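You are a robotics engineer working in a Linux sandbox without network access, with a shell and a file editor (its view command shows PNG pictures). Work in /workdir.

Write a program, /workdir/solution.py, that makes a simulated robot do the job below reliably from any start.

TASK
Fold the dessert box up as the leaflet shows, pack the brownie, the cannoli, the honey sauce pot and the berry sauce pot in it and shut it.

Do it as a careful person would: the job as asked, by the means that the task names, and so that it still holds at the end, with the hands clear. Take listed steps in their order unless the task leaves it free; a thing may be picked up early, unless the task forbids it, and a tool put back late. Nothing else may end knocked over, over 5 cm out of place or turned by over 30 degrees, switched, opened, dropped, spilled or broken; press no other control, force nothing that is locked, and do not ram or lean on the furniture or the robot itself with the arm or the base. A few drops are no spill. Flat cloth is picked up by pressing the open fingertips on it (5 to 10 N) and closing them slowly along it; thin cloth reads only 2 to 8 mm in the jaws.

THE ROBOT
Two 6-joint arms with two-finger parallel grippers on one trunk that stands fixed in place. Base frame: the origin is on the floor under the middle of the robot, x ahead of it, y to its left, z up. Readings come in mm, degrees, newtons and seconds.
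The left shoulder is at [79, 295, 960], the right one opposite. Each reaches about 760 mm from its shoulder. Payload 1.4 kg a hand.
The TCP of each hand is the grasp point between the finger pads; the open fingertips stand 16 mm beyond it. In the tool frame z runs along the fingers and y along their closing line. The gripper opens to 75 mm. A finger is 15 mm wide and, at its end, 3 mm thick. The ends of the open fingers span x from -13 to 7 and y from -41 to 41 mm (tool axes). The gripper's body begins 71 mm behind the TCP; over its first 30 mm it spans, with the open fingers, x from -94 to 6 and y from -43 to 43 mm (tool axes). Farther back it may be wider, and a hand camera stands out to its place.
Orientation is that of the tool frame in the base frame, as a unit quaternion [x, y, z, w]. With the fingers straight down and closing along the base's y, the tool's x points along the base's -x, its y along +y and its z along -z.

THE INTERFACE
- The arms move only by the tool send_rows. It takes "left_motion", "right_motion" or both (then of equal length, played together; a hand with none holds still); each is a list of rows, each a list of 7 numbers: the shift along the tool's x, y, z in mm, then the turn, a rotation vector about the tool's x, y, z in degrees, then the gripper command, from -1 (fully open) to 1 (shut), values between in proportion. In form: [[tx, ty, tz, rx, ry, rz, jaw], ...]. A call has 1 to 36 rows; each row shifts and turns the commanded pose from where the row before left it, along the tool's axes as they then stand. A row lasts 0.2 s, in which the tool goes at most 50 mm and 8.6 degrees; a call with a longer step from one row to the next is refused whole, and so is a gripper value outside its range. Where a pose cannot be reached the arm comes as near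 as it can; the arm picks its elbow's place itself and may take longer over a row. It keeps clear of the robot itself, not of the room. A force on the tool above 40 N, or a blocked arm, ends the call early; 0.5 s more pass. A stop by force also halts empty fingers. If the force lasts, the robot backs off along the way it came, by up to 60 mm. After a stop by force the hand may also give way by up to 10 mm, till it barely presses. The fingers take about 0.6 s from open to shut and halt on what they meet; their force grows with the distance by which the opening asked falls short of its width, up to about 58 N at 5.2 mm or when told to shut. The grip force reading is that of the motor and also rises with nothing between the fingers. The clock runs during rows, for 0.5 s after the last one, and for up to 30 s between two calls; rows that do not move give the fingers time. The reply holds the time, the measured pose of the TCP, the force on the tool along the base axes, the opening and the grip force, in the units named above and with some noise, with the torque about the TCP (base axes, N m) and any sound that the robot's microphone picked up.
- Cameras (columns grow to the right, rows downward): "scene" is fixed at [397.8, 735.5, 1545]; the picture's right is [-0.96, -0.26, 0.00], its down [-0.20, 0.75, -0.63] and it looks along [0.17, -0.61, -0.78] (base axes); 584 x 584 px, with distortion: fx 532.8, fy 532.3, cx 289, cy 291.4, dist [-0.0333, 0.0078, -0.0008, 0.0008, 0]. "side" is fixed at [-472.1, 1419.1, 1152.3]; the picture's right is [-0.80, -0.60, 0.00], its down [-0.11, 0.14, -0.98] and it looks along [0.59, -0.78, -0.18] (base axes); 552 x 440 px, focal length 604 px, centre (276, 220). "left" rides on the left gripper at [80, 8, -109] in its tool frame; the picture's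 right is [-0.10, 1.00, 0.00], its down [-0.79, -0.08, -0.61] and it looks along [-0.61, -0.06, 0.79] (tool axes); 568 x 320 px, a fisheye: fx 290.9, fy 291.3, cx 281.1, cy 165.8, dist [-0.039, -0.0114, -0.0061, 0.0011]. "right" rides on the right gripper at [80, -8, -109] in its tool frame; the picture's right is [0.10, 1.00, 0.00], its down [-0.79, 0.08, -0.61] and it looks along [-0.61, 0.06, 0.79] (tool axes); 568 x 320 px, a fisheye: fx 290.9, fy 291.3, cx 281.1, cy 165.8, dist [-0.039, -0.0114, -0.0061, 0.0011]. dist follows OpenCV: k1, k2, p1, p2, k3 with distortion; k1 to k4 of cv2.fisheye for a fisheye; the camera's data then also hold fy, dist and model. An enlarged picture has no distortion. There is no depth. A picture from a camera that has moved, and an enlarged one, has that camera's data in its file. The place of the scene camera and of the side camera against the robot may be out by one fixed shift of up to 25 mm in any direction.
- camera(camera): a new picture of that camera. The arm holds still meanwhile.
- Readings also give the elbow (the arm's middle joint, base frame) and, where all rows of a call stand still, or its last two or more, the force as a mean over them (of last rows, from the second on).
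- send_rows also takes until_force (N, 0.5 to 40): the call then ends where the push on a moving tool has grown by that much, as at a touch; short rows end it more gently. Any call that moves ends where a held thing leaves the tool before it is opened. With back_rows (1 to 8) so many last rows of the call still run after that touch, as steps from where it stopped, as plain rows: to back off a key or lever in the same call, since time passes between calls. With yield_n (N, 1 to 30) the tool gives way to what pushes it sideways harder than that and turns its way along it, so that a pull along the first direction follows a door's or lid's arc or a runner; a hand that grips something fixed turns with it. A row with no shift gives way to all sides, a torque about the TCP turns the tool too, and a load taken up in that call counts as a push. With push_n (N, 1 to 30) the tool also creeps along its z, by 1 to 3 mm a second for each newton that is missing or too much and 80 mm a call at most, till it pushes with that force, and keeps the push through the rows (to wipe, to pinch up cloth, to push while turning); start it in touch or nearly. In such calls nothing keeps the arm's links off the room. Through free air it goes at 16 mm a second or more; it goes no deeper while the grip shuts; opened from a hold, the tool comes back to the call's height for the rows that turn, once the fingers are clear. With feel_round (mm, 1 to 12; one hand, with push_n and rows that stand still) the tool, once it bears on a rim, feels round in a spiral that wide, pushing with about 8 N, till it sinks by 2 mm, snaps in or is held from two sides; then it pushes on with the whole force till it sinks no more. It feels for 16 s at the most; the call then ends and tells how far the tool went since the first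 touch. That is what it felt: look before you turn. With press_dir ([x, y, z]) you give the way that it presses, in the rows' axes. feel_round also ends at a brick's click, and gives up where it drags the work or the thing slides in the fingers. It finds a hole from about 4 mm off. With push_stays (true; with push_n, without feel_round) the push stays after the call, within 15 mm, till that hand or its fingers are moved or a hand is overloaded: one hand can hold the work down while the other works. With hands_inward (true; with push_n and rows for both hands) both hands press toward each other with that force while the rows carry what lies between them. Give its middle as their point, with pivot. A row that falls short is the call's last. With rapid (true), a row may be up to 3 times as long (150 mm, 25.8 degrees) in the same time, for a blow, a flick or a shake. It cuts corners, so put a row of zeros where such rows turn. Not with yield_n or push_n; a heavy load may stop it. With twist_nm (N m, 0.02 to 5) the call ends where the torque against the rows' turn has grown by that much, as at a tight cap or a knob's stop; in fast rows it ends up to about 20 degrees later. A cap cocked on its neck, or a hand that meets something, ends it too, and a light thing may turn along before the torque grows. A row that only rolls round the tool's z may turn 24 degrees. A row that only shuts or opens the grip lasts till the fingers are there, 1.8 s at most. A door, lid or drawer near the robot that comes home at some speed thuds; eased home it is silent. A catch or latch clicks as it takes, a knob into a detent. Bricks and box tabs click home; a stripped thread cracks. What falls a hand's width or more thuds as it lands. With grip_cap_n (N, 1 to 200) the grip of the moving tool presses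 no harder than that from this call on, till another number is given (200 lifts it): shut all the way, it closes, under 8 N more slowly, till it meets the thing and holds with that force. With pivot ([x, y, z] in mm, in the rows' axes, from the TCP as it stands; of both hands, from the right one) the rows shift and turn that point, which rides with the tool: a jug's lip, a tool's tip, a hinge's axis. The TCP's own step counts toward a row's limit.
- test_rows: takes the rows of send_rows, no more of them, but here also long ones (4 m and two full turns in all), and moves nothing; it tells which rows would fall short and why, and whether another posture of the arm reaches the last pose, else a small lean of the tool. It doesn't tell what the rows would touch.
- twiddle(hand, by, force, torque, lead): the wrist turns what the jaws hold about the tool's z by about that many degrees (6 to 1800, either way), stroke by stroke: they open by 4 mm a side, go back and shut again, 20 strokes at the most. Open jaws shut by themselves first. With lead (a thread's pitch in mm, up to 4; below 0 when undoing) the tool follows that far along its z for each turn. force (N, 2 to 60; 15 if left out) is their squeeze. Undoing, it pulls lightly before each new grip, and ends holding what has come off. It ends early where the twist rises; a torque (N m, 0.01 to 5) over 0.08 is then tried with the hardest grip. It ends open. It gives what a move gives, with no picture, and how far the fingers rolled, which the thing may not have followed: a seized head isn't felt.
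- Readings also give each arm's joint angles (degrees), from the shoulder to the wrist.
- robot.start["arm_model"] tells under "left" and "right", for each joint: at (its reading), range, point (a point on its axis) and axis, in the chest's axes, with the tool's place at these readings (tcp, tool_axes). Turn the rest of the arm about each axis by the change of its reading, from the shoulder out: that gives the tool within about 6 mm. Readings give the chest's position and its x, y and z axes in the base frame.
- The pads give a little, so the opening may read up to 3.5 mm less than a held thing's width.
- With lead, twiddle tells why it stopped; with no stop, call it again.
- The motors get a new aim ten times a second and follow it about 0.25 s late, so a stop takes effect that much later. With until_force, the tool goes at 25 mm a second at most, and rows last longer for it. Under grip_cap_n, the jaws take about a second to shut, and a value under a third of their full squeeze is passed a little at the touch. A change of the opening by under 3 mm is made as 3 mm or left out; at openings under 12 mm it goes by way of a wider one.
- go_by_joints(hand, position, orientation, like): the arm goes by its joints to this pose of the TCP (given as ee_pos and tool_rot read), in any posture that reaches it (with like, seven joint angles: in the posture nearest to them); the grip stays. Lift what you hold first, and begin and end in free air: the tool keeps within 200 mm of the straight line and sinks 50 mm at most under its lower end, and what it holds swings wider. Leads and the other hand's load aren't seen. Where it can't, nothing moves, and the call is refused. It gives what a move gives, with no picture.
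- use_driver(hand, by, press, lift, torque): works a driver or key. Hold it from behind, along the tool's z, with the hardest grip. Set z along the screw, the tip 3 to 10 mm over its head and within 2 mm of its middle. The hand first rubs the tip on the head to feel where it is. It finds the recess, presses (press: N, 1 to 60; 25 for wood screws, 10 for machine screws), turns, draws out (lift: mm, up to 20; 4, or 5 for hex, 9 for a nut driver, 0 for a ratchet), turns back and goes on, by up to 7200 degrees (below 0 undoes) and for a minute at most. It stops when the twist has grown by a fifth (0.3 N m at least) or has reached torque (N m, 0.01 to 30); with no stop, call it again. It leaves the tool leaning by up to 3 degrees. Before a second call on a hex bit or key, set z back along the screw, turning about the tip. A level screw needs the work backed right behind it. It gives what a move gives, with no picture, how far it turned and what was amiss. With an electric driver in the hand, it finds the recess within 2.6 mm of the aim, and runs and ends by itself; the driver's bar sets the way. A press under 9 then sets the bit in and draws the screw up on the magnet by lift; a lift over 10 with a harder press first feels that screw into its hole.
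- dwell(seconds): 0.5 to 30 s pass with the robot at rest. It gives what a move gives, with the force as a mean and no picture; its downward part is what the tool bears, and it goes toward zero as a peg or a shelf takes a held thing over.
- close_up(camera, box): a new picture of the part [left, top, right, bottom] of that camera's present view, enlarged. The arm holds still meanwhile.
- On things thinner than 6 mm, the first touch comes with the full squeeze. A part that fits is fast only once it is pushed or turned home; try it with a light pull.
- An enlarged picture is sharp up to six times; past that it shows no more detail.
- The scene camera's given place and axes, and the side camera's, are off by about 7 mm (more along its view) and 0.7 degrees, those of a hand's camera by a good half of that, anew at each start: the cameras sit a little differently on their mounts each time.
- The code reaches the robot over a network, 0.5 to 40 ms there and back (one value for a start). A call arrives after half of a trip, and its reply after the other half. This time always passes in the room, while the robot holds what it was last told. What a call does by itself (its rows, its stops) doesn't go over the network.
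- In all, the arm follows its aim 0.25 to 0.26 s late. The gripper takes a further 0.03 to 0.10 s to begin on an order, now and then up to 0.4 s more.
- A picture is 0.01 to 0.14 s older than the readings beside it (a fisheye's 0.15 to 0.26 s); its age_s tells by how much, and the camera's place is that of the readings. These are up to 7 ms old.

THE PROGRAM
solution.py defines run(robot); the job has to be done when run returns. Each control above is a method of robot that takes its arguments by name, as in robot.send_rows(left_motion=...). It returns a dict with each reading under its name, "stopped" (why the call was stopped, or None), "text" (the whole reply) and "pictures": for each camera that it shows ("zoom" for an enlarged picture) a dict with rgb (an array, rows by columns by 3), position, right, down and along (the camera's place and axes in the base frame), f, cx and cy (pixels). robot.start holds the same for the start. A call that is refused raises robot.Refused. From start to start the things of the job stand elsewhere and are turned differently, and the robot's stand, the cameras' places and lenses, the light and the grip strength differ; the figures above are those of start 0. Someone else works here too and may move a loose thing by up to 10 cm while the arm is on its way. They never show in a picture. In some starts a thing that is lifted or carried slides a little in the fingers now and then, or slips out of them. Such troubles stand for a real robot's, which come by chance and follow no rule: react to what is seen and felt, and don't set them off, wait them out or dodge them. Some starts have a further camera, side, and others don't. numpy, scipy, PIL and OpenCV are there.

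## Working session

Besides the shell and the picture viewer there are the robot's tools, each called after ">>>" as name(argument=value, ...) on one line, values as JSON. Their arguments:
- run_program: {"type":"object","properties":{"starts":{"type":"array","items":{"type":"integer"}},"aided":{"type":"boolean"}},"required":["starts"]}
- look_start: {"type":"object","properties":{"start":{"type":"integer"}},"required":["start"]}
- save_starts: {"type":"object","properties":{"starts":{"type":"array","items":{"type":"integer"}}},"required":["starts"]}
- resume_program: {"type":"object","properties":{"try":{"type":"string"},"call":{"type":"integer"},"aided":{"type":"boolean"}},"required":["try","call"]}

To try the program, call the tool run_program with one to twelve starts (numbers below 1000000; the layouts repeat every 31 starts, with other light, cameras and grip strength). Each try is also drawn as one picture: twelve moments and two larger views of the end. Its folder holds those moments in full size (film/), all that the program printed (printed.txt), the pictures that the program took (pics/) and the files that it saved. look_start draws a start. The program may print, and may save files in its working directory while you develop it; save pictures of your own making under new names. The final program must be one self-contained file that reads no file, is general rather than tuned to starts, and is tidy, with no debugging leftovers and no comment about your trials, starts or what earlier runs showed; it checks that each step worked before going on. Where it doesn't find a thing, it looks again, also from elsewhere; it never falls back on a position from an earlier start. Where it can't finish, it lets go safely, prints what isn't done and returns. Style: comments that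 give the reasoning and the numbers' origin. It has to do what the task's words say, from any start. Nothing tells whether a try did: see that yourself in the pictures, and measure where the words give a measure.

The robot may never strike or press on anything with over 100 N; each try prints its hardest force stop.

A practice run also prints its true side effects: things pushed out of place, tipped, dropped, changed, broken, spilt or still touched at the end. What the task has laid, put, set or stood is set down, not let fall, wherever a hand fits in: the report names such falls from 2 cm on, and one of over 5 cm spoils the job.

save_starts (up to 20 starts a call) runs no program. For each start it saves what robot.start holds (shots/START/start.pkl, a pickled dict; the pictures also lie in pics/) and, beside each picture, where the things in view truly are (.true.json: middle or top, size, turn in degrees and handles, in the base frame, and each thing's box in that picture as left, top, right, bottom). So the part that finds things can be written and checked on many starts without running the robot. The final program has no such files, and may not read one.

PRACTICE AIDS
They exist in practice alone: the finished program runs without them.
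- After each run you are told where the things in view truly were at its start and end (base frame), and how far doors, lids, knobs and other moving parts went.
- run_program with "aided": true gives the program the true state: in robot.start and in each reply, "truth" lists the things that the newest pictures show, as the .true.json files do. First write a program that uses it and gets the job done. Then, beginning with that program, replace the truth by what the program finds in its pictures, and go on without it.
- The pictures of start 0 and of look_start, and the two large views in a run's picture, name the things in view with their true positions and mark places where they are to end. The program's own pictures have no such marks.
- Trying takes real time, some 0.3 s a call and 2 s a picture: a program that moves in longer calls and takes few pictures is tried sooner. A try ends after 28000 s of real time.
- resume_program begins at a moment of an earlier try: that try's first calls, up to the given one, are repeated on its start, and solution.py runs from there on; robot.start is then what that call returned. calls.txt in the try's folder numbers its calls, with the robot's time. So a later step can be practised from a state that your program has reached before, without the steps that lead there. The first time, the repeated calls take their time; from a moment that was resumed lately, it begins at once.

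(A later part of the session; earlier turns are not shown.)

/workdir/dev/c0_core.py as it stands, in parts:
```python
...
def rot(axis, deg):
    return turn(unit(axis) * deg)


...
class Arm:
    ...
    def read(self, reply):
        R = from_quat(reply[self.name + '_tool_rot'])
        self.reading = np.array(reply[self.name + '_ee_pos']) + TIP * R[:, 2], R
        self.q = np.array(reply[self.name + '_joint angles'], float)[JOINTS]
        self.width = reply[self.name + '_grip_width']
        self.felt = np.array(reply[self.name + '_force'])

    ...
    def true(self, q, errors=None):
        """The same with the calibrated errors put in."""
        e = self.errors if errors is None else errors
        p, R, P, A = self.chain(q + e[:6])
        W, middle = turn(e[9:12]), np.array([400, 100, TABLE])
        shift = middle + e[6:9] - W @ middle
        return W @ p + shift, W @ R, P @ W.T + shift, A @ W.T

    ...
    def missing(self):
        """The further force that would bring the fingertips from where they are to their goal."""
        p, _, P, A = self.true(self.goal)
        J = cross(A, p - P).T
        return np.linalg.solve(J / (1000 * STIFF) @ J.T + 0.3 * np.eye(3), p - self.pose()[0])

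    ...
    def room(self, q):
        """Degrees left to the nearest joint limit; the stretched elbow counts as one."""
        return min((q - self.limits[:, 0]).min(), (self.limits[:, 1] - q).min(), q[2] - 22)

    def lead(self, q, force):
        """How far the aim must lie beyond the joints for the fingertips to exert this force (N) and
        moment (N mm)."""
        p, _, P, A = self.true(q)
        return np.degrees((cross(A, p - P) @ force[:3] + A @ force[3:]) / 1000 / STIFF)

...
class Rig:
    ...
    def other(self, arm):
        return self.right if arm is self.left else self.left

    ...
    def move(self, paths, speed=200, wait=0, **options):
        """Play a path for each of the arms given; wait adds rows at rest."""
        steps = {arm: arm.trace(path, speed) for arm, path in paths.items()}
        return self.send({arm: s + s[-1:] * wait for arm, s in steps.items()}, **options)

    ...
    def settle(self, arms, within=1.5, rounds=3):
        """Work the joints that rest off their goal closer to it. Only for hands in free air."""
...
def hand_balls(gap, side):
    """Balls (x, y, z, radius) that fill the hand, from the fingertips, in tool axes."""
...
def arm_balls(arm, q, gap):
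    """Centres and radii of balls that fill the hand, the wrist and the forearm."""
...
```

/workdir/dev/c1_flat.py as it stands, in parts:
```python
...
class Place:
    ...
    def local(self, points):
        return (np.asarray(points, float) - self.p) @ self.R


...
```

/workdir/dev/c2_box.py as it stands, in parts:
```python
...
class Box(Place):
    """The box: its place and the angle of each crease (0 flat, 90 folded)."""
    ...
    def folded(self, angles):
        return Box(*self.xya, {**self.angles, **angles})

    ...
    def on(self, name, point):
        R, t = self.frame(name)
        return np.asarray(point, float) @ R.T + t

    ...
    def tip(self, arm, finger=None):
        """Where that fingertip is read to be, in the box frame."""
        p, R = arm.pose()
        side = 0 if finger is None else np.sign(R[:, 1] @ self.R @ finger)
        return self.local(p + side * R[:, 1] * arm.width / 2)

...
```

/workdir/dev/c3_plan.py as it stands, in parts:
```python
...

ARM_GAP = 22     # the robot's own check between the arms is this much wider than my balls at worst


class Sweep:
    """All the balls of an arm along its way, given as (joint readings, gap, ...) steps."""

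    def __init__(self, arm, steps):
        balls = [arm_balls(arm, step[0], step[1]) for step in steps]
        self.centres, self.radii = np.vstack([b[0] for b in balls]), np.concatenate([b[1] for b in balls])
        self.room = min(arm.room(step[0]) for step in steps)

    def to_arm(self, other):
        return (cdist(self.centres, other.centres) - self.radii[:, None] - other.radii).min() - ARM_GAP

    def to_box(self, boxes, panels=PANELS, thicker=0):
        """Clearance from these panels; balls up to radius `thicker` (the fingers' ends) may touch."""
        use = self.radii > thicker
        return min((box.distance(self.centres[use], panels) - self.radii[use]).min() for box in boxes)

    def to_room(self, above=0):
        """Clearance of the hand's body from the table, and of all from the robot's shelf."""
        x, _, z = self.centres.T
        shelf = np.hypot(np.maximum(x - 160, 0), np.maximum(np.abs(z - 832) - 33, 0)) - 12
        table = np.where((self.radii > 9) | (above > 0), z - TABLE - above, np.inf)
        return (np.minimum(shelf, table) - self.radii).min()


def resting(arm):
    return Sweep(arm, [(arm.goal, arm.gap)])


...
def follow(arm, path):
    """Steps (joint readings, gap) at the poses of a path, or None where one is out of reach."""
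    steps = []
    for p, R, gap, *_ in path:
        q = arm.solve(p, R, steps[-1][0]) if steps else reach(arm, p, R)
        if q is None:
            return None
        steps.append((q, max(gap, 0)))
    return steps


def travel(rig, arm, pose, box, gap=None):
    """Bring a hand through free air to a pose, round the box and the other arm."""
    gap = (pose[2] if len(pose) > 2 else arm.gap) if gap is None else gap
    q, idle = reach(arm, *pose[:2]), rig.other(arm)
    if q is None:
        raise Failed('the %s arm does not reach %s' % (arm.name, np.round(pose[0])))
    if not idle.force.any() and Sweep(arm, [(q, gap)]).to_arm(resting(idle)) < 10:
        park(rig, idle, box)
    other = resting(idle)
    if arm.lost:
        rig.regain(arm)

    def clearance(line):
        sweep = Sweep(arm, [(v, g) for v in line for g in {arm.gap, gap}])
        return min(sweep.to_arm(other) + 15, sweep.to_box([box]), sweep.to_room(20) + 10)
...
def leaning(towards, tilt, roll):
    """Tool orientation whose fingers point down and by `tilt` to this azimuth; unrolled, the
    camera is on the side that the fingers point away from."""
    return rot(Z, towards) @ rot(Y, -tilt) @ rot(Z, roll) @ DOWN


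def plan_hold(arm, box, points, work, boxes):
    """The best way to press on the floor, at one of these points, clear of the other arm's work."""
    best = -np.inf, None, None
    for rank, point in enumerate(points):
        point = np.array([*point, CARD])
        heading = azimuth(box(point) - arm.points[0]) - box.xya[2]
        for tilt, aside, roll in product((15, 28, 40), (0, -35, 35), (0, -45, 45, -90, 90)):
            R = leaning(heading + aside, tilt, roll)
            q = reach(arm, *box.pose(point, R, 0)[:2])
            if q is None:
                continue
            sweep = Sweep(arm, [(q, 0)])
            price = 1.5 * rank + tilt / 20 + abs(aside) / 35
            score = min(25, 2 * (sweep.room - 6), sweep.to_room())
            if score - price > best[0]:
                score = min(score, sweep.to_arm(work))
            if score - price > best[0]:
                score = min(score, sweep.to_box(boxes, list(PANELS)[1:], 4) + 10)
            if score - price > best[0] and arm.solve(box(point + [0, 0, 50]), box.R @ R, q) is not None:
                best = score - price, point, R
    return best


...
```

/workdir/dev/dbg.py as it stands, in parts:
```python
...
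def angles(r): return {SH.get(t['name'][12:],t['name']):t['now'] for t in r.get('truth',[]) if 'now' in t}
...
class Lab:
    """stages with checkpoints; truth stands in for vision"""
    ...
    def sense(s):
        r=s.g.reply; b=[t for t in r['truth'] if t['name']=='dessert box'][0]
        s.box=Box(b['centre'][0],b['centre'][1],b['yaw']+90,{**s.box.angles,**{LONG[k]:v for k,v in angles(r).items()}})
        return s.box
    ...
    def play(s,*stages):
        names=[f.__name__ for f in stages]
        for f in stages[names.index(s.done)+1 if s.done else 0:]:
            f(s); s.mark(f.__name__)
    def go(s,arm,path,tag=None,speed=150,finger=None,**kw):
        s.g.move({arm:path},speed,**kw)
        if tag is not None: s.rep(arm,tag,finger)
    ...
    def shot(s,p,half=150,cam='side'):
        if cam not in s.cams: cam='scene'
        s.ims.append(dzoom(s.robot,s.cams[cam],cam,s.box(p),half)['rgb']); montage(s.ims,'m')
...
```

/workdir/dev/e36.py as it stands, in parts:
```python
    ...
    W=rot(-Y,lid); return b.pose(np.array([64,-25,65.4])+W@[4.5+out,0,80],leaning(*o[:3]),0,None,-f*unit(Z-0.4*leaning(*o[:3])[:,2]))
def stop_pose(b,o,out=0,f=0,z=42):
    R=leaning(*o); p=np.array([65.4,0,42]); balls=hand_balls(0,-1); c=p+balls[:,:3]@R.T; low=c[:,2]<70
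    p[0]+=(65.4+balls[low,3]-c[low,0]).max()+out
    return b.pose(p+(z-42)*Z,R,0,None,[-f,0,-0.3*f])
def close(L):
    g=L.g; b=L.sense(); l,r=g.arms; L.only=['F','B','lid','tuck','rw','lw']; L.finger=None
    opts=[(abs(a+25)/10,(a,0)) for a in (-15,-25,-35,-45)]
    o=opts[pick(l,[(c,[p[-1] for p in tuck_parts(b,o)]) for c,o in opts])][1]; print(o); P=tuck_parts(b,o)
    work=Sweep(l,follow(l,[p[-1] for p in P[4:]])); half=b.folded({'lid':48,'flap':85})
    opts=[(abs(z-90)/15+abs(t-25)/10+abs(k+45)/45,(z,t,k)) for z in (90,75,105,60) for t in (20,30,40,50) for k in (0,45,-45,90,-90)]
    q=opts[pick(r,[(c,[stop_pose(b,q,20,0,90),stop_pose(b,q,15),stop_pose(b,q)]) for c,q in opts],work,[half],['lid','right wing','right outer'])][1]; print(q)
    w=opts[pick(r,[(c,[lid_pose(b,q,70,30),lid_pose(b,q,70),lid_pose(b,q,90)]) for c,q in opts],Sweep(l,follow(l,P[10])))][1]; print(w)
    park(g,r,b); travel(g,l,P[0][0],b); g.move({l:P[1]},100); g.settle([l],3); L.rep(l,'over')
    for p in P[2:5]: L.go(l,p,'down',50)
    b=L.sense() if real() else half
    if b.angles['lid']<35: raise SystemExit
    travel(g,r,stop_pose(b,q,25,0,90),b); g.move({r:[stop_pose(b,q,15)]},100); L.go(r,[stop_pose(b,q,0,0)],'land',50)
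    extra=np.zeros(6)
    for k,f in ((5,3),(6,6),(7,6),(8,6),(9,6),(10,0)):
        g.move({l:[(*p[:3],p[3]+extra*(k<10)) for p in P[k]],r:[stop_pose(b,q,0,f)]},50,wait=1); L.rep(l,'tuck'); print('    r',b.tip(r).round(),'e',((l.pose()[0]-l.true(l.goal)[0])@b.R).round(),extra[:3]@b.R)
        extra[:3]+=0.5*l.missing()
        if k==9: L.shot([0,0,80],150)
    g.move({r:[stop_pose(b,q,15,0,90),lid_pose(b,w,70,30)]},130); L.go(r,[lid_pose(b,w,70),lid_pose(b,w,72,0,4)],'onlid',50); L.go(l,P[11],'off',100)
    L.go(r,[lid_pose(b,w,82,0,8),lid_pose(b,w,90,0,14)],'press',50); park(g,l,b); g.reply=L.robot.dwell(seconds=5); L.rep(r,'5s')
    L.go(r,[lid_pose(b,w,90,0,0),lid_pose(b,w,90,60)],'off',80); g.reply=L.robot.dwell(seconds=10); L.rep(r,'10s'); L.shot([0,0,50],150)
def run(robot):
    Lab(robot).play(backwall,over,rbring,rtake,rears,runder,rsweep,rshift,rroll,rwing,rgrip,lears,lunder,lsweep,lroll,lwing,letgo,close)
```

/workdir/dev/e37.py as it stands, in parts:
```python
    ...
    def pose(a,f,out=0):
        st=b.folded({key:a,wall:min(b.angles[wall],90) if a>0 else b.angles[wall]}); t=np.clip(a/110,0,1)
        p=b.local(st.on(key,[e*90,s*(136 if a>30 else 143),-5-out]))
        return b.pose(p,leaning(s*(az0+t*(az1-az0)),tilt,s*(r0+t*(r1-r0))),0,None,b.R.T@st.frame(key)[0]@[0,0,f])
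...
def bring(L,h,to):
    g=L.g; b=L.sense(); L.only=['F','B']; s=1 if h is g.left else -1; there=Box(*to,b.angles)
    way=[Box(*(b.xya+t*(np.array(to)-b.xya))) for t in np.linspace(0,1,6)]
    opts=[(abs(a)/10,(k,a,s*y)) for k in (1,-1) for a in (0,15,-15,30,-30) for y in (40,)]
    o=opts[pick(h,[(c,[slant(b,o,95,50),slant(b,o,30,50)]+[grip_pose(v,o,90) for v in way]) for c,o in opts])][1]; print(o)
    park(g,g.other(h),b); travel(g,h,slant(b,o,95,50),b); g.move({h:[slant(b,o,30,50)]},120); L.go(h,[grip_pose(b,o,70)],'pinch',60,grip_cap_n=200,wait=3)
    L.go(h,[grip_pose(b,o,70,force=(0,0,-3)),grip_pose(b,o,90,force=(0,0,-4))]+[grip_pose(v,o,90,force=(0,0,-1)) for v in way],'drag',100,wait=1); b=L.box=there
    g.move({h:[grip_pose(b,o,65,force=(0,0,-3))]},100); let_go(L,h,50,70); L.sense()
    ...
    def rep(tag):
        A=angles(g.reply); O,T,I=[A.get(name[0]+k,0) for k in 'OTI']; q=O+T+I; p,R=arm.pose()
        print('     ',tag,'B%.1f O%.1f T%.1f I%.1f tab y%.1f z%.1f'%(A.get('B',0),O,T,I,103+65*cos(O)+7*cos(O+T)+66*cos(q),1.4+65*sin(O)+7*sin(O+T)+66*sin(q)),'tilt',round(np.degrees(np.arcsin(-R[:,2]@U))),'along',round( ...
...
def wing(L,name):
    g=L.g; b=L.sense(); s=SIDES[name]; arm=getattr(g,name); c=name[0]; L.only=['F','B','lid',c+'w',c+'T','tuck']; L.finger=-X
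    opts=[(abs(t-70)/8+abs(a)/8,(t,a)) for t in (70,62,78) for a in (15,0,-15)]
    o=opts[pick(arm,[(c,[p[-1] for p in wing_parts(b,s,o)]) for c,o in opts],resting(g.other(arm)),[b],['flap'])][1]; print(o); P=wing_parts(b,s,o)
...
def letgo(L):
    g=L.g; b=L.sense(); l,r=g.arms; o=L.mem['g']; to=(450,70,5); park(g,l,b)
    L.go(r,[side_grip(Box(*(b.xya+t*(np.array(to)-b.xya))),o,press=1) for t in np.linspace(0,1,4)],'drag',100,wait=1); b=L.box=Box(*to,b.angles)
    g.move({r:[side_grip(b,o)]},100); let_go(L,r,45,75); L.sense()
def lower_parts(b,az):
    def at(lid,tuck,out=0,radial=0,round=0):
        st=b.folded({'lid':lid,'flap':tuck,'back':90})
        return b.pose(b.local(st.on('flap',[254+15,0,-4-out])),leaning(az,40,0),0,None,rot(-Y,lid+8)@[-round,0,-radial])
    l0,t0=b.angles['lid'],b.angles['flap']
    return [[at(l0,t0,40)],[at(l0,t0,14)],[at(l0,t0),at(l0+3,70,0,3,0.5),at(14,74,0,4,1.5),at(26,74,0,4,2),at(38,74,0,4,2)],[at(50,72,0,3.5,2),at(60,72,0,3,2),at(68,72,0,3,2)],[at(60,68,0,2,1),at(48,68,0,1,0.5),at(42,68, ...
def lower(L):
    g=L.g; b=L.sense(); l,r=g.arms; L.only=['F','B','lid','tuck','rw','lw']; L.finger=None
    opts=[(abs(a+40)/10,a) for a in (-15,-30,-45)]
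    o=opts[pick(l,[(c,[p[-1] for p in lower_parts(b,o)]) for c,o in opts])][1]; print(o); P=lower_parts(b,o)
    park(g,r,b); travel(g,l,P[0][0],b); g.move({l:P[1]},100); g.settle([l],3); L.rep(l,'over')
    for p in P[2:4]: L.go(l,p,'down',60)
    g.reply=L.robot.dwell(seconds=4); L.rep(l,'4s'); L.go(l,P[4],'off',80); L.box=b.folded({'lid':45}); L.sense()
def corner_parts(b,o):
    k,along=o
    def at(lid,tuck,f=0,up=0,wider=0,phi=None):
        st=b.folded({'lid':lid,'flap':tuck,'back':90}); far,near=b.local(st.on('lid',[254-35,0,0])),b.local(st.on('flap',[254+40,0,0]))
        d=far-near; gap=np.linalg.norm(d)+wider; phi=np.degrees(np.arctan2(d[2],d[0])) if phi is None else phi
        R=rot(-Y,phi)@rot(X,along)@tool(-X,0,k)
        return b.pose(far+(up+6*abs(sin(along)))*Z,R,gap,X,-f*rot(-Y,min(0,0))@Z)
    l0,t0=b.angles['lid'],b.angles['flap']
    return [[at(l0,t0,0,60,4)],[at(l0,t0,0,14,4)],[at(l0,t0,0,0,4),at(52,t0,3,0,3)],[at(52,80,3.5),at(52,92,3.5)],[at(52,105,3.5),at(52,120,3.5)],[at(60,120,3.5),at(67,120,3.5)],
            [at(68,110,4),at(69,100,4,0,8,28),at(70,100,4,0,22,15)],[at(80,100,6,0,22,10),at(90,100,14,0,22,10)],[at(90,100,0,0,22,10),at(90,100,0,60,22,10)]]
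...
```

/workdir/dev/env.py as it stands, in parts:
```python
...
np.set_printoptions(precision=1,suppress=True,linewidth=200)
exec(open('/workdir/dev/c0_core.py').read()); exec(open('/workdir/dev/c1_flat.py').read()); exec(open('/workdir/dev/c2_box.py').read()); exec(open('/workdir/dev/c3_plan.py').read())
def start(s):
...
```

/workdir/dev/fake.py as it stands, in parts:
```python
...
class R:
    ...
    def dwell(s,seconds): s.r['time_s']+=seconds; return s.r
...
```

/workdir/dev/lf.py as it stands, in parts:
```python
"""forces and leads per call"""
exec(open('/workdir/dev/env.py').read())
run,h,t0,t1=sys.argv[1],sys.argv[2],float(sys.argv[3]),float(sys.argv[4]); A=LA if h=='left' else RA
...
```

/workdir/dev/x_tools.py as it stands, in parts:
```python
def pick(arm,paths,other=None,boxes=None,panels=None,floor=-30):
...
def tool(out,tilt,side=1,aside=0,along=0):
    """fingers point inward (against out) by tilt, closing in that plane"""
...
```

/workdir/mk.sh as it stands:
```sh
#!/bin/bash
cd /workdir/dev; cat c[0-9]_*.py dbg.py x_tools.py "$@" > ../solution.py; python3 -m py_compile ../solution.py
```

```bash
cd /workdir
cp dev/e37.py dev/e38.py; python3 - <<'E'
s=open('/workdir/dev/e38.py').read()
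s=s[:s.index('def corner_parts')]+'''def stop_pose(b,o,out=0,f=0,z=42):
    R=leaning(*o); p=np.array([65.4,0,42]); balls=hand_balls(0,-1); c=p+balls[:,:3]@R.T; low=c[:,2]<70
    p[0]+=(65.4+balls[low,3]-c[low,0]).max()+out
    return b.pose(p+(z-42)*Z,R,0,None,[-f,0,0])
def corner_parts(b,o):
    k,along=o
    R=lambda phi: rot(-Y,phi)@rot(X,along)@tool(-X,0,k)
    def at(lid,tuck,radial=0,round=0,out=0,phi=30,gap=55):
        st=b.folded({'lid':lid,'flap':tuck,'back':90})
        return b.pose(b.local(st.on('flap',[254+40,0,-out])),R(phi),gap,-X,rot(-Y,lid+17)@[-round,0,-radial])
    def top(lid,f,up=0,phi=12): return b.pose(np.array([64,0,65.4+up])+rot(-Y,lid)@[3,0,75],R(phi),75,X,-f*Z)
    l0,t0=b.angles['lid'],b.angles['flap']
    return [[at(l0,t0,out=55)],[at(l0,t0,out=16)],[at(l0,t0),at(l0,80,2.5,0)],[at(l0+2,98,5,0)],[at(l0+4,115,8,0)],[at(l0+6,115,8,0.5)],[at(56,115,8,1)],[at(63,115,8,1.5)],[at(69,112,7.5,2,phi=27)],
            [top(70,3,phi=17),top(72,3)],[top(82,6),top(90,14)],[top(90,0),top(90,0,60)]]
def close(L):
    g=L.g; b=L.sense(); l,r=g.arms; L.only=['F','B','lid','tuck','rw','lw']
    opts=[(abs(a)/10,(k,a)) for k in (1,-1) for a in (0,-15,15,-30,30)]
    o=opts[pick(l,[(c,[p[-1] for p in corner_parts(b,o)]) for c,o in opts])][1]; print(o); P=corner_parts(b,o)
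    work=Sweep(l,follow(l,[p[-1] for p in P[1:10]]))
    opts=[(abs(z-90)/15+abs(t-25)/10+abs(k+45)/45,(z,t,k)) for z in (90,75,105,60) for t in (20,30,40,50) for k in (0,45,-45,90,-90)]
    q=opts[pick(r,[(c,[stop_pose(b,q,25,0,80),stop_pose(b,q,15),stop_pose(b,q)]) for c,q in opts],work,[b],['lid','right wing','right outer'])][1]; print(q)
    travel(g,r,stop_pose(b,q,25,0,80),b); g.move({r:[stop_pose(b,q,15)]},100); g.settle([r],3); L.go(r,[stop_pose(b,q,4)],'stop',50)
    travel(g,l,P[0][0],b); g.move({l:P[1]},100); g.settle([l],2); L.rep(l,'over',-X); extra=np.zeros(6)
    for k,f in zip(range(2,9),(0.5,2.5,5,5,5,5,5)):
        g.move({l:[(*p[:3],p[3]+extra) for p in P[k]],r:[stop_pose(b,q,0,f)]},50,wait=1); L.rep(l,'tuck',-X); print('    r',b.tip(r).round(),'e',((l.pose()[0]-l.true(l.goal)[0])@b.R).round(),extra[:3]@b.R)
        t=b.R@rot(-Y,62)@X; extra[:3]+=0.6*t*(l.missing()@t)
    L.shot([0,0,80],150)
    g.move({l:P[9],r:[stop_pose(b,q,0,0),stop_pose(b,q,12)]},50); L.rep(l,'top',X); L.go(l,P[10],'press',50,X)
    g.reply=L.robot.dwell(seconds=5); L.rep(l,'5s')
    L.go(l,P[11],'off',80); g.reply=L.robot.dwell(seconds=10); L.rep(l,'10s'); L.shot([0,0,50],150)
def run(robot):
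    Lab(robot).play(backwall,over,rbring,rtake,rears,runder,rsweep,rshift,rroll,rwing,rgrip,lears,lunder,lsweep,lroll,lwing,letgo,lower,close)
'''
open('/workdir/dev/e38.py','w').write(s)
E
./mk.sh e38.py; python3 dev/fake.py 21 v 2>&1 | grep -v '^[0-9 ]' | tail -5
```

```text
pick 20.0 5 [60. 98. 99. 99.]
(-1, 0)
pick 4.580480094260599 37 [14. 52. 13.  8.]
(75, 50, -45)
fake ok 21 343 s 169 calls
```

>>> resume_program(try="064_start21", call=201, aided=true)

```text
start 21: the program crashed; ended at 423 s after 12 calls; force stops 0; side effects: dessert box flap is still touched; dessert box back is still touched; picture: runs/065_start21/film.png
truly, at the start (base frame, mm): dessert box middle [386.0, 152.0, 741.0], turned -87.0 degrees; brownie middle [471.0, -182.0, 762.0], turned -103.0 degrees; dessert box inside top [390.0, 152.0, 743.0], turned -87.0 degrees; cannoli middle [546.0, -178.0, 763.0], turned -91.0 degrees; honey sauce pot middle [399.0, -141.0, 762.0], turned -95.0 degrees; berry sauce pot middle [329.0, -190.0, 762.0], turned -95.0 degrees; dessert box front wall middle [290.0, 147.0, 741.0], turned to 0.0 degrees (shut 90.0, open 0.0); dessert box right front ear middle [297.0, 19.0, 741.0], turned to -0.0 degrees (shut 90.0, open 0.0); dessert box right outer wall middle [392.0, 16.0, 741.0], turned to 0.0 degrees (shut 90.0, open 0.0); dessert box left front ear middle [284.0, 276.0, 741.0], turned to -0.0 degrees (shut 90.0, open 0.0); dessert box left outer wall middle [379.0, 288.0, 741.0], turned to 0.0 degrees (shut 90.0, open 0.0); dessert box right wall top middle [394.0, -20.0, 741.0], turned to 0.0 degrees (shut 90.0, open 0.0); dessert box back wall middle [482.0, 157.0, 741.0], turned to -0.0 degrees (shut 90.0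, open 0.0); dessert box left wall top middle [378.0, 324.0, 741.0], turned to 0.0 degrees (shut 90.0, open 0.0); dessert box right inner wall middle [396.0, -55.0, 741.0], turned to 0.0 degrees (shut 90.0, open 0.0); dessert box right back ear middle [487.0, 28.0, 741.0], turned to 0.0 degrees (shut 90.0, open 0.0)
truly, at the end (base frame, mm): dessert box middle [463.0, 66.0, 741.0], turned -85.0 degrees; brownie middle [471.0, -182.0, 762.0], turned -103.0 degrees; dessert box inside top [467.0, 67.0, 743.0], turned -85.0 degrees; cannoli middle [546.0, -179.0, 763.0], turned -91.0 degrees; honey sauce pot middle [399.0, -141.0, 762.0], turned -95.0 degrees; berry sauce pot middle [329.0, -191.0, 762.0], turned -95.0 degrees; dessert box tuck flap middle [426.0, 63.0, 881.0], turned to 95.8 degrees (shut 90.0, open 0.0); dessert box back wall middle [527.0, 72.0, 774.0], turned to 91.1 degrees (shut 90.0, open 0.0); dessert box lid middle [486.0, 68.0, 854.0], turned to 39.1 degrees (shut 90.0, open 0.0); dessert box right back ear middle [507.0, -30.0, 772.0], turned to 89.6 degrees (shut 90.0, open 0.0); dessert box left lid wing middle [459.0, 153.0, 840.0], turned to 101.9 degrees (shut 90.0, open 0.0); dessert box right lid wing middle [475.0, -25.0, 839.0], turned to 89.2 degrees (shut 90.0, open 0.0); dessert box right wall top middle [473.0, -34.0, 806.0], turned to 92.1 degrees (shut 90.0, open 0.0); dessert box right inner wall middle [473.0, -30.0, 774.0], turned to 87.3 degrees (shut 90.0, open 0.0); dessert box right outer wall middle [473.0, -37.0, 774.0], turned to 89.6 degrees (shut 90.0, open 0.0); dessert box front wall middle [399.0, 60.0, 774.0], turned to 89.4 degrees (shut 90.0, open 0.0)
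truly, parts that move: dessert box front wall turns from 90 (shut) to 0 (open) degrees: 0 at the start, 0 to 89.4 on the way, 89.4 at the end; dessert box right front ear turns from 90 (shut) to 0 (open) degrees: -0 at the start, -0 to 89.6 on the way, 89.6 at the end; dessert box right outer wall turns from 90 (shut) to 0 (open) degrees: 0 at the start, 0 to 89.6 on the way, 89.6 at the end; dessert box left front ear turns from 90 (shut) to 0 (open) degrees: -0 at the start, -0 to -0 on the way, -0 at the end; dessert box left outer wall turns from 90 (shut) to 0 (open) degrees: 0 at the start, 0 to 89.6 on the way, 89.6 at the end; dessert box right wall top turns from 90 (shut) to 0 (open) degrees: 0 at the start, 0 to 92.1 on the way, 92.1 at the end; dessert box back wall turns from 90 (shut) to 0 (open) degrees: -0 at the start, -0 to 91.2 on the way, 91.1 at the end; dessert box left wall top turns from 90 (shut) to 0 (open) degrees: 0 at the start, 0 to 92.8 on the way, 92.8 at the end
pick 20.0 5 [61. 98. 99. 99.]
(-1, 0)
pick -0.6011534796278966 37 [ 8. 52.  3. 12.]
(75, 50, -45)
413 stop r [87.  1. 45.] F [12.  3. -2.] w 0.0 box(459,67,741,y5,t0) B=91 lid=38 lw=102 rw=89 tuck=68
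419 over l [-57.  -0. 171.] F [ 0. -2. -2.] w 54.6 B=91 lid=38 lw=102 rw=89 tuck=68
420 tuck l [-47.   1. 145.] F [-1. -1.  5.] w 54.7 box(464,66,741,y5,t0) B=91 lid=39 lw=102 rw=89 tuck=72
    r [83.  0. 45.] e [ 3.  0. -2.] [0. 0. 0.]
422 tuck l [-40.   1. 131.] F [-2. -1.  4.] w 54.7 B=91 F=89 lid=39 lw=102 rw=89 tuck=95
    r [84.  0. 45.] e [ 5.  1. -2.] [0.1 0.  0.2]
  !! 422.5 left hand out of reach, approached as far as the arm can: row 1 (row 1: the arm would meet the other arm; short by 10.0 mm and 1.0 degrees) right hand out of reach, approached as far as the arm can: row 1 (row 1: the arm would meet the other arm; short by 11.0 mm and 3.0 degrees)
stop
```

```bash
cd /workdir; python3 - <<'E'
s=open('/workdir/dev/c3_plan.py').read()
a=s.index('class Sweep'); b=s.index('    def to_box')
s=s[:a]+'''class Sweep:
    """All the balls of an arm along its way, given as (joint readings, gap, force) steps."""

    def __init__(self, arm, steps):
        def balls(poses):
            each = [arm_balls(arm, *pose) for pose in poses]
            return np.vstack([b[0] for b in each]), np.concatenate([b[1] for b in each])
        real = [step[:2] for step in steps]
        aimed = [(q + arm.lead(q, force), gap) for q, gap, force in steps if force.any()]
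        self.centres, self.radii = balls(real)
        self.claimed = balls(real + aimed) if aimed else (self.centres, self.radii)     # the robot checks the aims
        self.room = min(arm.room(q) for q, _ in real + aimed)

    def to_arm(self, other):
        (a, r), (b, s) = self.claimed, other.claimed
        return (cdist(a, b) - r[:, None] - s).min() - ARM_GAP

'''+s[b:]
s=s.replace("return Sweep(arm, [(arm.goal, arm.gap)])","return Sweep(arm, [(arm.goal, arm.gap, arm.force)])")
s=s.replace('''    for p, R, gap, *_ in path:
''','''    for p, R, gap, *force in path:
''').replace("steps.append((q, max(gap, 0)))","steps.append((q, max(gap, 0), force[0] if force else NO_FORCE))")
s=s.replace("Sweep(arm, [(q, gap)])","Sweep(arm, [(q, gap, NO_FORCE)])").replace("[(v, g) for v in line","[(v, g, NO_FORCE) for v in line").replace("Sweep(arm, [(q, 0)])","Sweep(arm, [(q, 0, NO_FORCE)])")
s=s.replace("class Sweep:","NO_FORCE = np.zeros(6)\n\n\nclass Sweep:",1).replace("at worst\n\n\nNO_FORCE","at worst\nNO_FORCE")
open('/workdir/dev/c3_plan.py','w').write(s)
E
cat > /tmp/s1.py <<'E'
exec(open('/workdir/dev/env.py').read())
exec(open('/workdir/dev/x_tools.py').read())
src=open('/workdir/dev/e38.py').read()
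exec(src[src.index('def stop_pose'):src.index('def close')])
b=Box(460,67,5).folded({'front':90,'back':90,'lid':38,'flap':68})
Rs=[]
for q in [(z,t,k) for z in (90,75,105,60) for t in (20,30,40,50,60) for k in (0,45,-45,90,-90,-20,-70)]:
    st=follow(RA,[stop_pose(b,q,15),stop_pose(b,q,0,5)])
    if st:
        sw=Sweep(RA,st); v=sw.to_box([b],['lid','right wing','right outer'],4)
        if sw.room>6 and v>-3: Rs.append((q,sw,round(sw.room),round(v)))
print([(q,r,v) for q,_,r,v in Rs])
for k in (1,-1):
  for a in (0,-15,15,-30,30):
    P=corner_parts(b,(k,a)); st=follow(LA,[p[-1] for p in P[1:10]])
    if st:
        w=Sweep(LA,st); print(k,a,round(w.room),round(w.to_room()),sorted([(round(sw.to_arm(w)),q) for q,sw,_,_ in Rs])[::-1][:5])
E
python3 /tmp/s1.py
```

```text
[((75, 60, 0), 25, 9), ((60, 50, -45), 40, -3), ((60, 60, 0), 20, 15), ((60, 60, 90), 7, -2)]
1 -30 2 74 [(25, (60, 60, 0)), (11, (60, 60, 90)), (9, (75, 60, 0)), (1, (60, 50, -45))]
-1 0 41 112 [(-13, (75, 60, 0)), (-19, (60, 60, 0)), (-26, (60, 60, 90)), (-29, (60, 50, -45))]
-1 -15 56 111 [(4, (75, 60, 0)), (4, (60, 60, 0)), (-2, (60, 60, 90)), (-6, (60, 50, -45))]
-1 15 22 98 [(-37, (75, 60, 0)), (-47, (60, 60, 0)), (-49, (60, 60, 90)), (-50, (60, 50, -45))]
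-1 -30 48 106 [(26, (60, 60, 0)), (14, (60, 60, 90)), (7, (75, 60, 0)), (0, (60, 50, -45))]
```

```bash
cd /workdir; cat > /tmp/s1.py <<'E'
exec(open('/workdir/dev/env.py').read())
exec(open('/workdir/dev/x_tools.py').read())
src=open('/workdir/dev/e38.py').read()
exec(src[src.index('def lower_parts'):src.index('def lower(')])
exec(src[src.index('def corner_parts'):src.index('def close')])
def stop_pose(b,o,out=0,f=0,z=42):
    R=leaning(*o); p=np.array([65.4,0,42]); balls=hand_balls(0,-1); c=p+balls[:,:3]@R.T; low=(c[:,2]-balls[:,3]*0.5<66)&(c[:,1]>-104)
    v=np.where(low,65.4+balls[:,3]-c[:,0],-99); i=v.argmax(); p[0]+=v[i]+out; p[1]-=c[i,1]+15
    return b.pose(p+(z-42)*Z,R,0,None,[-f,0,0])
for x,y in ((430,70),(460,70),(430,150),(460,150),(430,220)):
 for yaw in (-30,-15,0):
  b=Box(x,y,yaw).folded({'front':90,'back':90,'lid':38,'flap':68})
  Rs=[]
  for q in [(z,t,k) for z in (90,75,105) for t in (30,45,60) for k in (0,45,-45)]:
    st=follow(RA,[stop_pose(b,q,15),stop_pose(b,q,0,5)])
    if st:
        sw=Sweep(RA,st); v=sw.to_box([b],['lid','right wing','right outer'],4)
        if sw.room>6 and v>-3: Rs.append((q,sw,round(sw.room),round(v)))
  out=[]
  for k,a in ((-1,0),(-1,-15),(-1,-30),(1,-30),(1,-15)):
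    P=corner_parts(b,(k,a)); st=follow(LA,[p[-1] for p in P[1:10]])
    if st and Rs:
        w=Sweep(LA,st)
        if w.room>6: out.append((max((round(sw.to_arm(w)),q,r) for q,sw,r,_ in Rs),k,a))
  lo=[follow(LA,[p[-1] for p in lower_parts(b.folded({'lid':0}),az)]) for az in (-15,-30,-45)]
  print(x,y,yaw,len(Rs),sorted(out)[::-1][:3],[round(min(Sweep(LA,s).room,Sweep(LA,s).to_room())) if s else None for s in lo])
E
python3 /tmp/s1.py
```

```text
430 70 -30 10 [((32, (105, 60, -45), 40), 1, -15), ((32, (105, 60, -45), 40), 1, -30), ((30, (105, 60, -45), 40), -1, -30)] [39, 42, 33]
430 70 -15 9 [((30, (105, 60, -45), 31), 1, -15), ((30, (105, 60, -45), 31), 1, -30), ((29, (105, 60, -45), 31), -1, -30)] [38, 39, 42]
430 70 0 4 [((18, (90, 60, -45), 33), 1, -30), ((14, (90, 60, -45), 33), -1, -30), ((11, (90, 60, -45), 33), -1, -15)] [27, 40, 41]
460 70 -30 10 [((31, (105, 60, -45), 40), 1, -15), ((31, (105, 60, -45), 40), 1, -30), ((29, (105, 60, -45), 40), -1, -30)] [45, 40, 27]
460 70 -15 6 [((29, (105, 60, -45), 29), 1, -15), ((29, (105, 60, -45), 29), 1, -30), ((29, (105, 60, -45), 29), -1, -30)] [44, 45, 39]
460 70 0 1 [((18, (90, 60, -45), 9), 1, -30), ((14, (90, 60, -45), 9), -1, -30), ((10, (90, 60, -45), 9), -1, -15)] [48, 46, 47]
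430 150 -30 9 [((31, (105, 60, -45), 47), 1, -30), ((30, (105, 60, -45), 47), 1, -15), ((24, (105, 60, -45), 47), -1, -15)] [33, 39, 29]
430 150 -15 5 [((28, (105, 60, -45), 31), 1, -15), ((28, (105, 60, -45), 31), 1, -30), ((26, (105, 60, -45), 31), -1, -30)] [30, 33, 38]
430 150 0 0 [] [27, 31, 33]
460 150 -30 6 [((29, (105, 60, -45), 45), 1, -30), ((28, (105, 60, -45), 45), 1, -15), ((22, (105, 60, -45), 45), -1, -15)] [40, 39, 24]
460 150 -15 2 [((17, (90, 60, -45), 31), 1, -30), ((15, (90, 60, -45), 31), 1, -15), ((10, (90, 60, -45), 31), -1, -30)] [36, 39, 37]
460 150 0 0 [] [37, 37, 39]
430 220 -30 6 [((28, (105, 60, -45), 46), 1, -15), ((28, (105, 60, -45), 46), 1, -30), ((16, (105, 60, -45), 46), -1, 0)] [34, 37, 23]
430 220 -15 1 [((16, (90, 60, -45), 21), 1, -30), ((15, (90, 60, -45), 21), 1, -15), ((10, (90, 60, -45), 21), -1, -30)] [27, 32, 35]
430 220 0 0 [] [26, 27, 31]
```

```bash
cd /workdir; python3 - <<'E'
s=open('/workdir/dev/e38.py').read()
a=s.index('def stop_pose'); b=s.index('def corner_parts')
s=s[:a]+'''def stop_pose(b,o,out=0,f=0,z=42):
    R=leaning(*o); p=np.array([65.4,0,42]); balls=hand_balls(0,-1); c=p+balls[:,:3]@R.T; low=(c[:,2]-balls[:,3]*0.5<66)&(c[:,1]>-104)
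    v=np.where(low,65.4+balls[:,3]-c[:,0],-99); i=v.argmax(); p[0]+=v[i]+out; p[1]-=c[i,1]+5
    return b.pose(p+(z-42)*Z,R,0,None,[-f,0,0])
'''+s[b:]
s=s.replace("to=(450,70,5)","to=(435,110,-20)").replace("np.linspace(0,1,4)","np.linspace(0,1,6)")
s=s.replace("opts=[(abs(a)/10,(k,a)) for k in (1,-1) for a in (0,-15,15,-30,30)]\n    o=opts[pick(l,[(c,[p[-1] for p in corner","opts=[(abs(a+20)/10,(k,a)) for k in (1,-1) for a in (-15,-30)]\n    o=opts[pick(l,[(c,[p[-1] for p in corner")
s=s.replace("""    opts=[(abs(z-90)/15+abs(t-25)/10+abs(k+45)/45,(z,t,k)) for z in (90,75,105,60) for t in (20,30,40,50) for k in (0,45,-45,90,-90)]
    q=opts[pick(r,[(c,[stop_pose(b,q,25,0,80),stop_pose(b,q,15),stop_pose(b,q)])""","""    opts=[(abs(z-105)/15+abs(t-45)/15+abs(k+45)/45,(z,t,k)) for z in (90,75,105) for t in (30,45,60) for k in (0,45,-45)]
    q=opts[pick(r,[(c,[stop_pose(b,q,25,0,80),stop_pose(b,q,15),stop_pose(b,q,0,5)])""")
s=s.replace("opts=[(abs(a+40)/10,a) for a in (-15,-30,-45)]","opts=[(abs(a+30)/10,a) for a in (-15,-30,-45)]")
open('/workdir/dev/e38.py','w').write(s)
E
./mk.sh e38.py; python3 dev/fake.py 21 v 2>&1 | grep -v '^[0-9 ]' | tail -7
```

```text
pick 20.0 1 [62. 82. 99. 99.]
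-30
pick 19.5 0 [57. 84. 99. 99.]
(1, -15)
pick 10.80109459733562 26 [68. 25. 59. 12.]
(105, 60, -45)
fake ok 21 345 s 169 calls
```

>>> resume_program(try="059_start21", call=188, aided=true)

```text
start 21: the program ran to its end; ended at 453 s after 37 calls; force stops 0; side effects: none; picture: runs/066_start21/film.png
truly, at the start (base frame, mm): dessert box middle [386.0, 152.0, 741.0], turned -87.0 degrees; brownie middle [471.0, -182.0, 762.0], turned -103.0 degrees; dessert box inside top [390.0, 152.0, 743.0], turned -87.0 degrees; cannoli middle [546.0, -178.0, 763.0], turned -91.0 degrees; honey sauce pot middle [399.0, -141.0, 762.0], turned -95.0 degrees; berry sauce pot middle [329.0, -190.0, 762.0], turned -95.0 degrees; dessert box front wall middle [290.0, 147.0, 741.0], turned to 0.0 degrees (shut 90.0, open 0.0); dessert box right front ear middle [297.0, 19.0, 741.0], turned to -0.0 degrees (shut 90.0, open 0.0); dessert box right outer wall middle [392.0, 16.0, 741.0], turned to 0.0 degrees (shut 90.0, open 0.0); dessert box left front ear middle [284.0, 276.0, 741.0], turned to -0.0 degrees (shut 90.0, open 0.0); dessert box left outer wall middle [379.0, 288.0, 741.0], turned to 0.0 degrees (shut 90.0, open 0.0); dessert box right wall top middle [394.0, -20.0, 741.0], turned to 0.0 degrees (shut 90.0, open 0.0); dessert box back wall middle [482.0, 157.0, 741.0], turned to -0.0 degrees (shut 90.0, open 0.0); dessert box left wall top middle [378.0, 324.0, 741.0], turned to 0.0 degrees (shut 90.0, open 0.0); dessert box right inner wall middle [396.0, -55.0, 741.0], turned to 0.0 degrees (shut 90.0, open 0.0); dessert box right back ear middle [487.0, 28.0, 741.0], turned to 0.0 degrees (shut 90.0, open 0.0)
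truly, at the end (base frame, mm): dessert box middle [424.0, 114.0, 741.0], turned -120.0 degrees; brownie middle [471.0, -182.0, 762.0], turned -103.0 degrees; cannoli middle [546.0, -179.0, 763.0], turned -91.0 degrees; honey sauce pot middle [399.0, -141.0, 762.0], turned -95.0 degrees; berry sauce pot middle [329.0, -191.0, 762.0], turned -95.0 degrees; dessert box back wall middle [479.0, 82.0, 774.0], turned to 90.6 degrees (shut 90.0, open 0.0); dessert box lid middle [425.0, 114.0, 804.0], turned to 91.5 degrees (shut 90.0, open 0.0); dessert box front wall middle [369.0, 146.0, 774.0], turned to 89.3 degrees (shut 90.0, open 0.0); dessert box tuck flap middle [371.0, 145.0, 773.0], turned to 88.1 degrees (shut 90.0, open 0.0); dessert box right back ear middle [404.0, 10.0, 772.0], turned to 89.6 degrees (shut 90.0, open 0.0); dessert box right wall top middle [374.0, 27.0, 806.0], turned to 92.0 degrees (shut 90.0, open 0.0); dessert box left wall top middle [475.0, 201.0, 806.0], turned to 92.8 degrees (shut 90.0, open 0.0); dessert box left lid wing middle [469.0, 189.0, 780.0], turned to 101.7 degrees (shut 90.0, open 0.0); dessert box right lid wing middle [378.0, 34.0, 780.0], turned to 89.1 degrees (shut 90.0, open 0.0); dessert box right inner wall middle [376.0, 31.0, 774.0], turned to 87.3 degrees (shut 90.0, open 0.0); dessert box left front ear middle [444.0, 218.0, 773.0], turned to 89.6 degrees (shut 90.0, open 0.0)
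truly, parts that move: dessert box front wall turns from 90 (shut) to 0 (open) degrees: 0 at the start, 0 to 89.5 on the way, 89.3 at the end; dessert box right front ear turns from 90 (shut) to 0 (open) degrees: -0 at the start, -0 to 90 on the way, 89.6 at the end; dessert box right outer wall turns from 90 (shut) to 0 (open) degrees: 0 at the start, 0 to 90.4 on the way, 89.6 at the end; dessert box left front ear turns from 90 (shut) to 0 (open) degrees: -0 at the start, -0 to 93 on the way, 89.6 at the end; dessert box left outer wall turns from 90 (shut) to 0 (open) degrees: 0 at the start, 0 to 90.4 on the way, 89.6 at the end; dessert box right wall top turns from 90 (shut) to 0 (open) degrees: 0 at the start, 0 to 94.3 on the way, 92 at the end; dessert box back wall turns from 90 (shut) to 0 (open) degrees: -0 at the start, -0 to 91.2 on the way, 90.6 at the end; dessert box left wall top turns from 90 (shut) to 0 (open) degrees: 0 at the start, 0 to 98.1 on the way, 92.8 at the end
 162.] F [5. 0. 3.] w 0.0 box(441,102,741,y-21,t0) B=91 F=89 lid=34 lw=102 rw=89 tuck=76
400 down l [-65.   3.  99.] F [-0.  2.  4.] w 0.0 F=89 lid=14 lw=102 rw=89 tuck=69
405 4s l [-65.   3.  99.] F [-0.  2.  4.] w 0.0 F=89 lid=14 lw=102 rw=89 tuck=68
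407 off l [-29.   4. 200.] F [-0. -0. -4.] w 0.0 B=91 F=89 lid=14 lw=102 rw=89 tuck=68
## lower: call 201 t 407.2 box(441,102,741,y-21,t0) B=91 F=89 lI=87 lO=90 lT=93 lfe=90 lid=14 lw=102 rT=92 rw=89 tuck=68
pick 19.5 0 [56. 84. 99. 99.]
(1, -15)
pick 13.519244578807294 26 [58. 25. 24. 15.]
(105, 60, -45)
414 stop r [75. -5. 33.] F [ 7.  7. -3.] w 0.0 B=91 lid=14 lw=102 rw=89 tuck=68
422 over l [ -3.  -0. 210.] F [ 2. -1. -3.] w 54.6 B=91 lid=14 lw=102 rw=89 tuck=68
423 tuck l [ -8.  -0. 183.] F [-1. -2.  5.] w 54.6 box(441,102,742,y-21,t0) B=91 F=89 lid=14 lw=102 rw=89 tuck=82
    r [70. -4. 35.] e [-2. -0. -5.] [0. 0. 0.]
424 tuck l [ -5.   1. 167.] F [-1. -1.  5.] w 54.7 box(439,104,743,y-22,t1) B=91 F=89 lid=15 lw=102 rw=89 tuck=104
    r [69. -3. 35.] e [ 2.  1. -5.] [ 0.2 -0.   0.4]
426 tuck l [  7.   3. 164.] F [-3. -0.  9.] w 54.6 box(435,108,749,y-23,t7) B=91 lid=16 lw=102 rw=89 tuck=115
    r [67. -2. 35.] e [11.  3.  6.] [ 0.5 -0.   1. ]
426 tuck l [  3.   2. 163.] F [4. 1. 5.] w 54.6 B=91 F=89 lid=19 lw=102 rw=89 tuck=115
    r [67. -2. 35.] e [10.  3.  7.] [ 0.3 -0.   0.6]
429 tuck l [  3.   1. 149.] F [-8.  3. 15.] w 54.2 box(438,106,760,y-23,t17) B=91 F=89 lid=35 lw=102 rw=89 tuck=115
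    r [80. -4. 34.] e [47.  1. 58.] [ 0.  -0.   0.1]
430 tuck l [-55.   9.  66.] F [-2.  1.  3.] w 55.0 box(448,111,741,y-31,t0) B=91 F=90 lid=69 lw=102 rw=89 tuck=110
    r [72. -2. 35.] e [ -4.   9. -17.] [-3.1 -0.  -5.8]
431 tuck l [-54.  11.  62.] F [-9. -0.  4.] w 55.2 box(447,112,741,y-32,t0) B=91 F=90 lid=71 lw=102 rw=89 tuck=115
    r [70. -2. 35.] e [-0. 10. -8.] [-2.1 -0.  -3.9]
433 top l [ 2.  5. 93.] F [-4.  0.  3.] w 75.0 box(440,111,741,y-31,t0) B=91 F=89 lid=64 lw=102 rw=89 tuck=104
434 press l [-21.   3.  62.] F [ 0.  2. 21.] w 75.0 box(424,115,741,y-30,t0) B=91 F=89 lid=91 lw=102 rw=89 tuck=88
440 5s l [-57.   3.  56.] F [ 0.  2. 21.] w 75.0 B=91 F=89 lid=92 lw=102 rw=89 tuck=88
442 off l [-46.   5. 117.] F [-0.  1. -4.] w 75.0 box(424,114,741,y-30,t0) B=91 F=89 lid=92 lw=102 rw=89 tuck=88
452 10s l [-46.   5. 117.] F [-0.  1. -4.] w 75.0 B=91 F=89 lid=92 lw=102 rw=89 tuck=88
## close: call 225 t 453.2 box(424,114,741,y-30,t0) B=91 F=89 lT=93 lfe=90 lid=92 lw=102 rI=87 rT=92 rfe=90 rw=89 tuck=88
```

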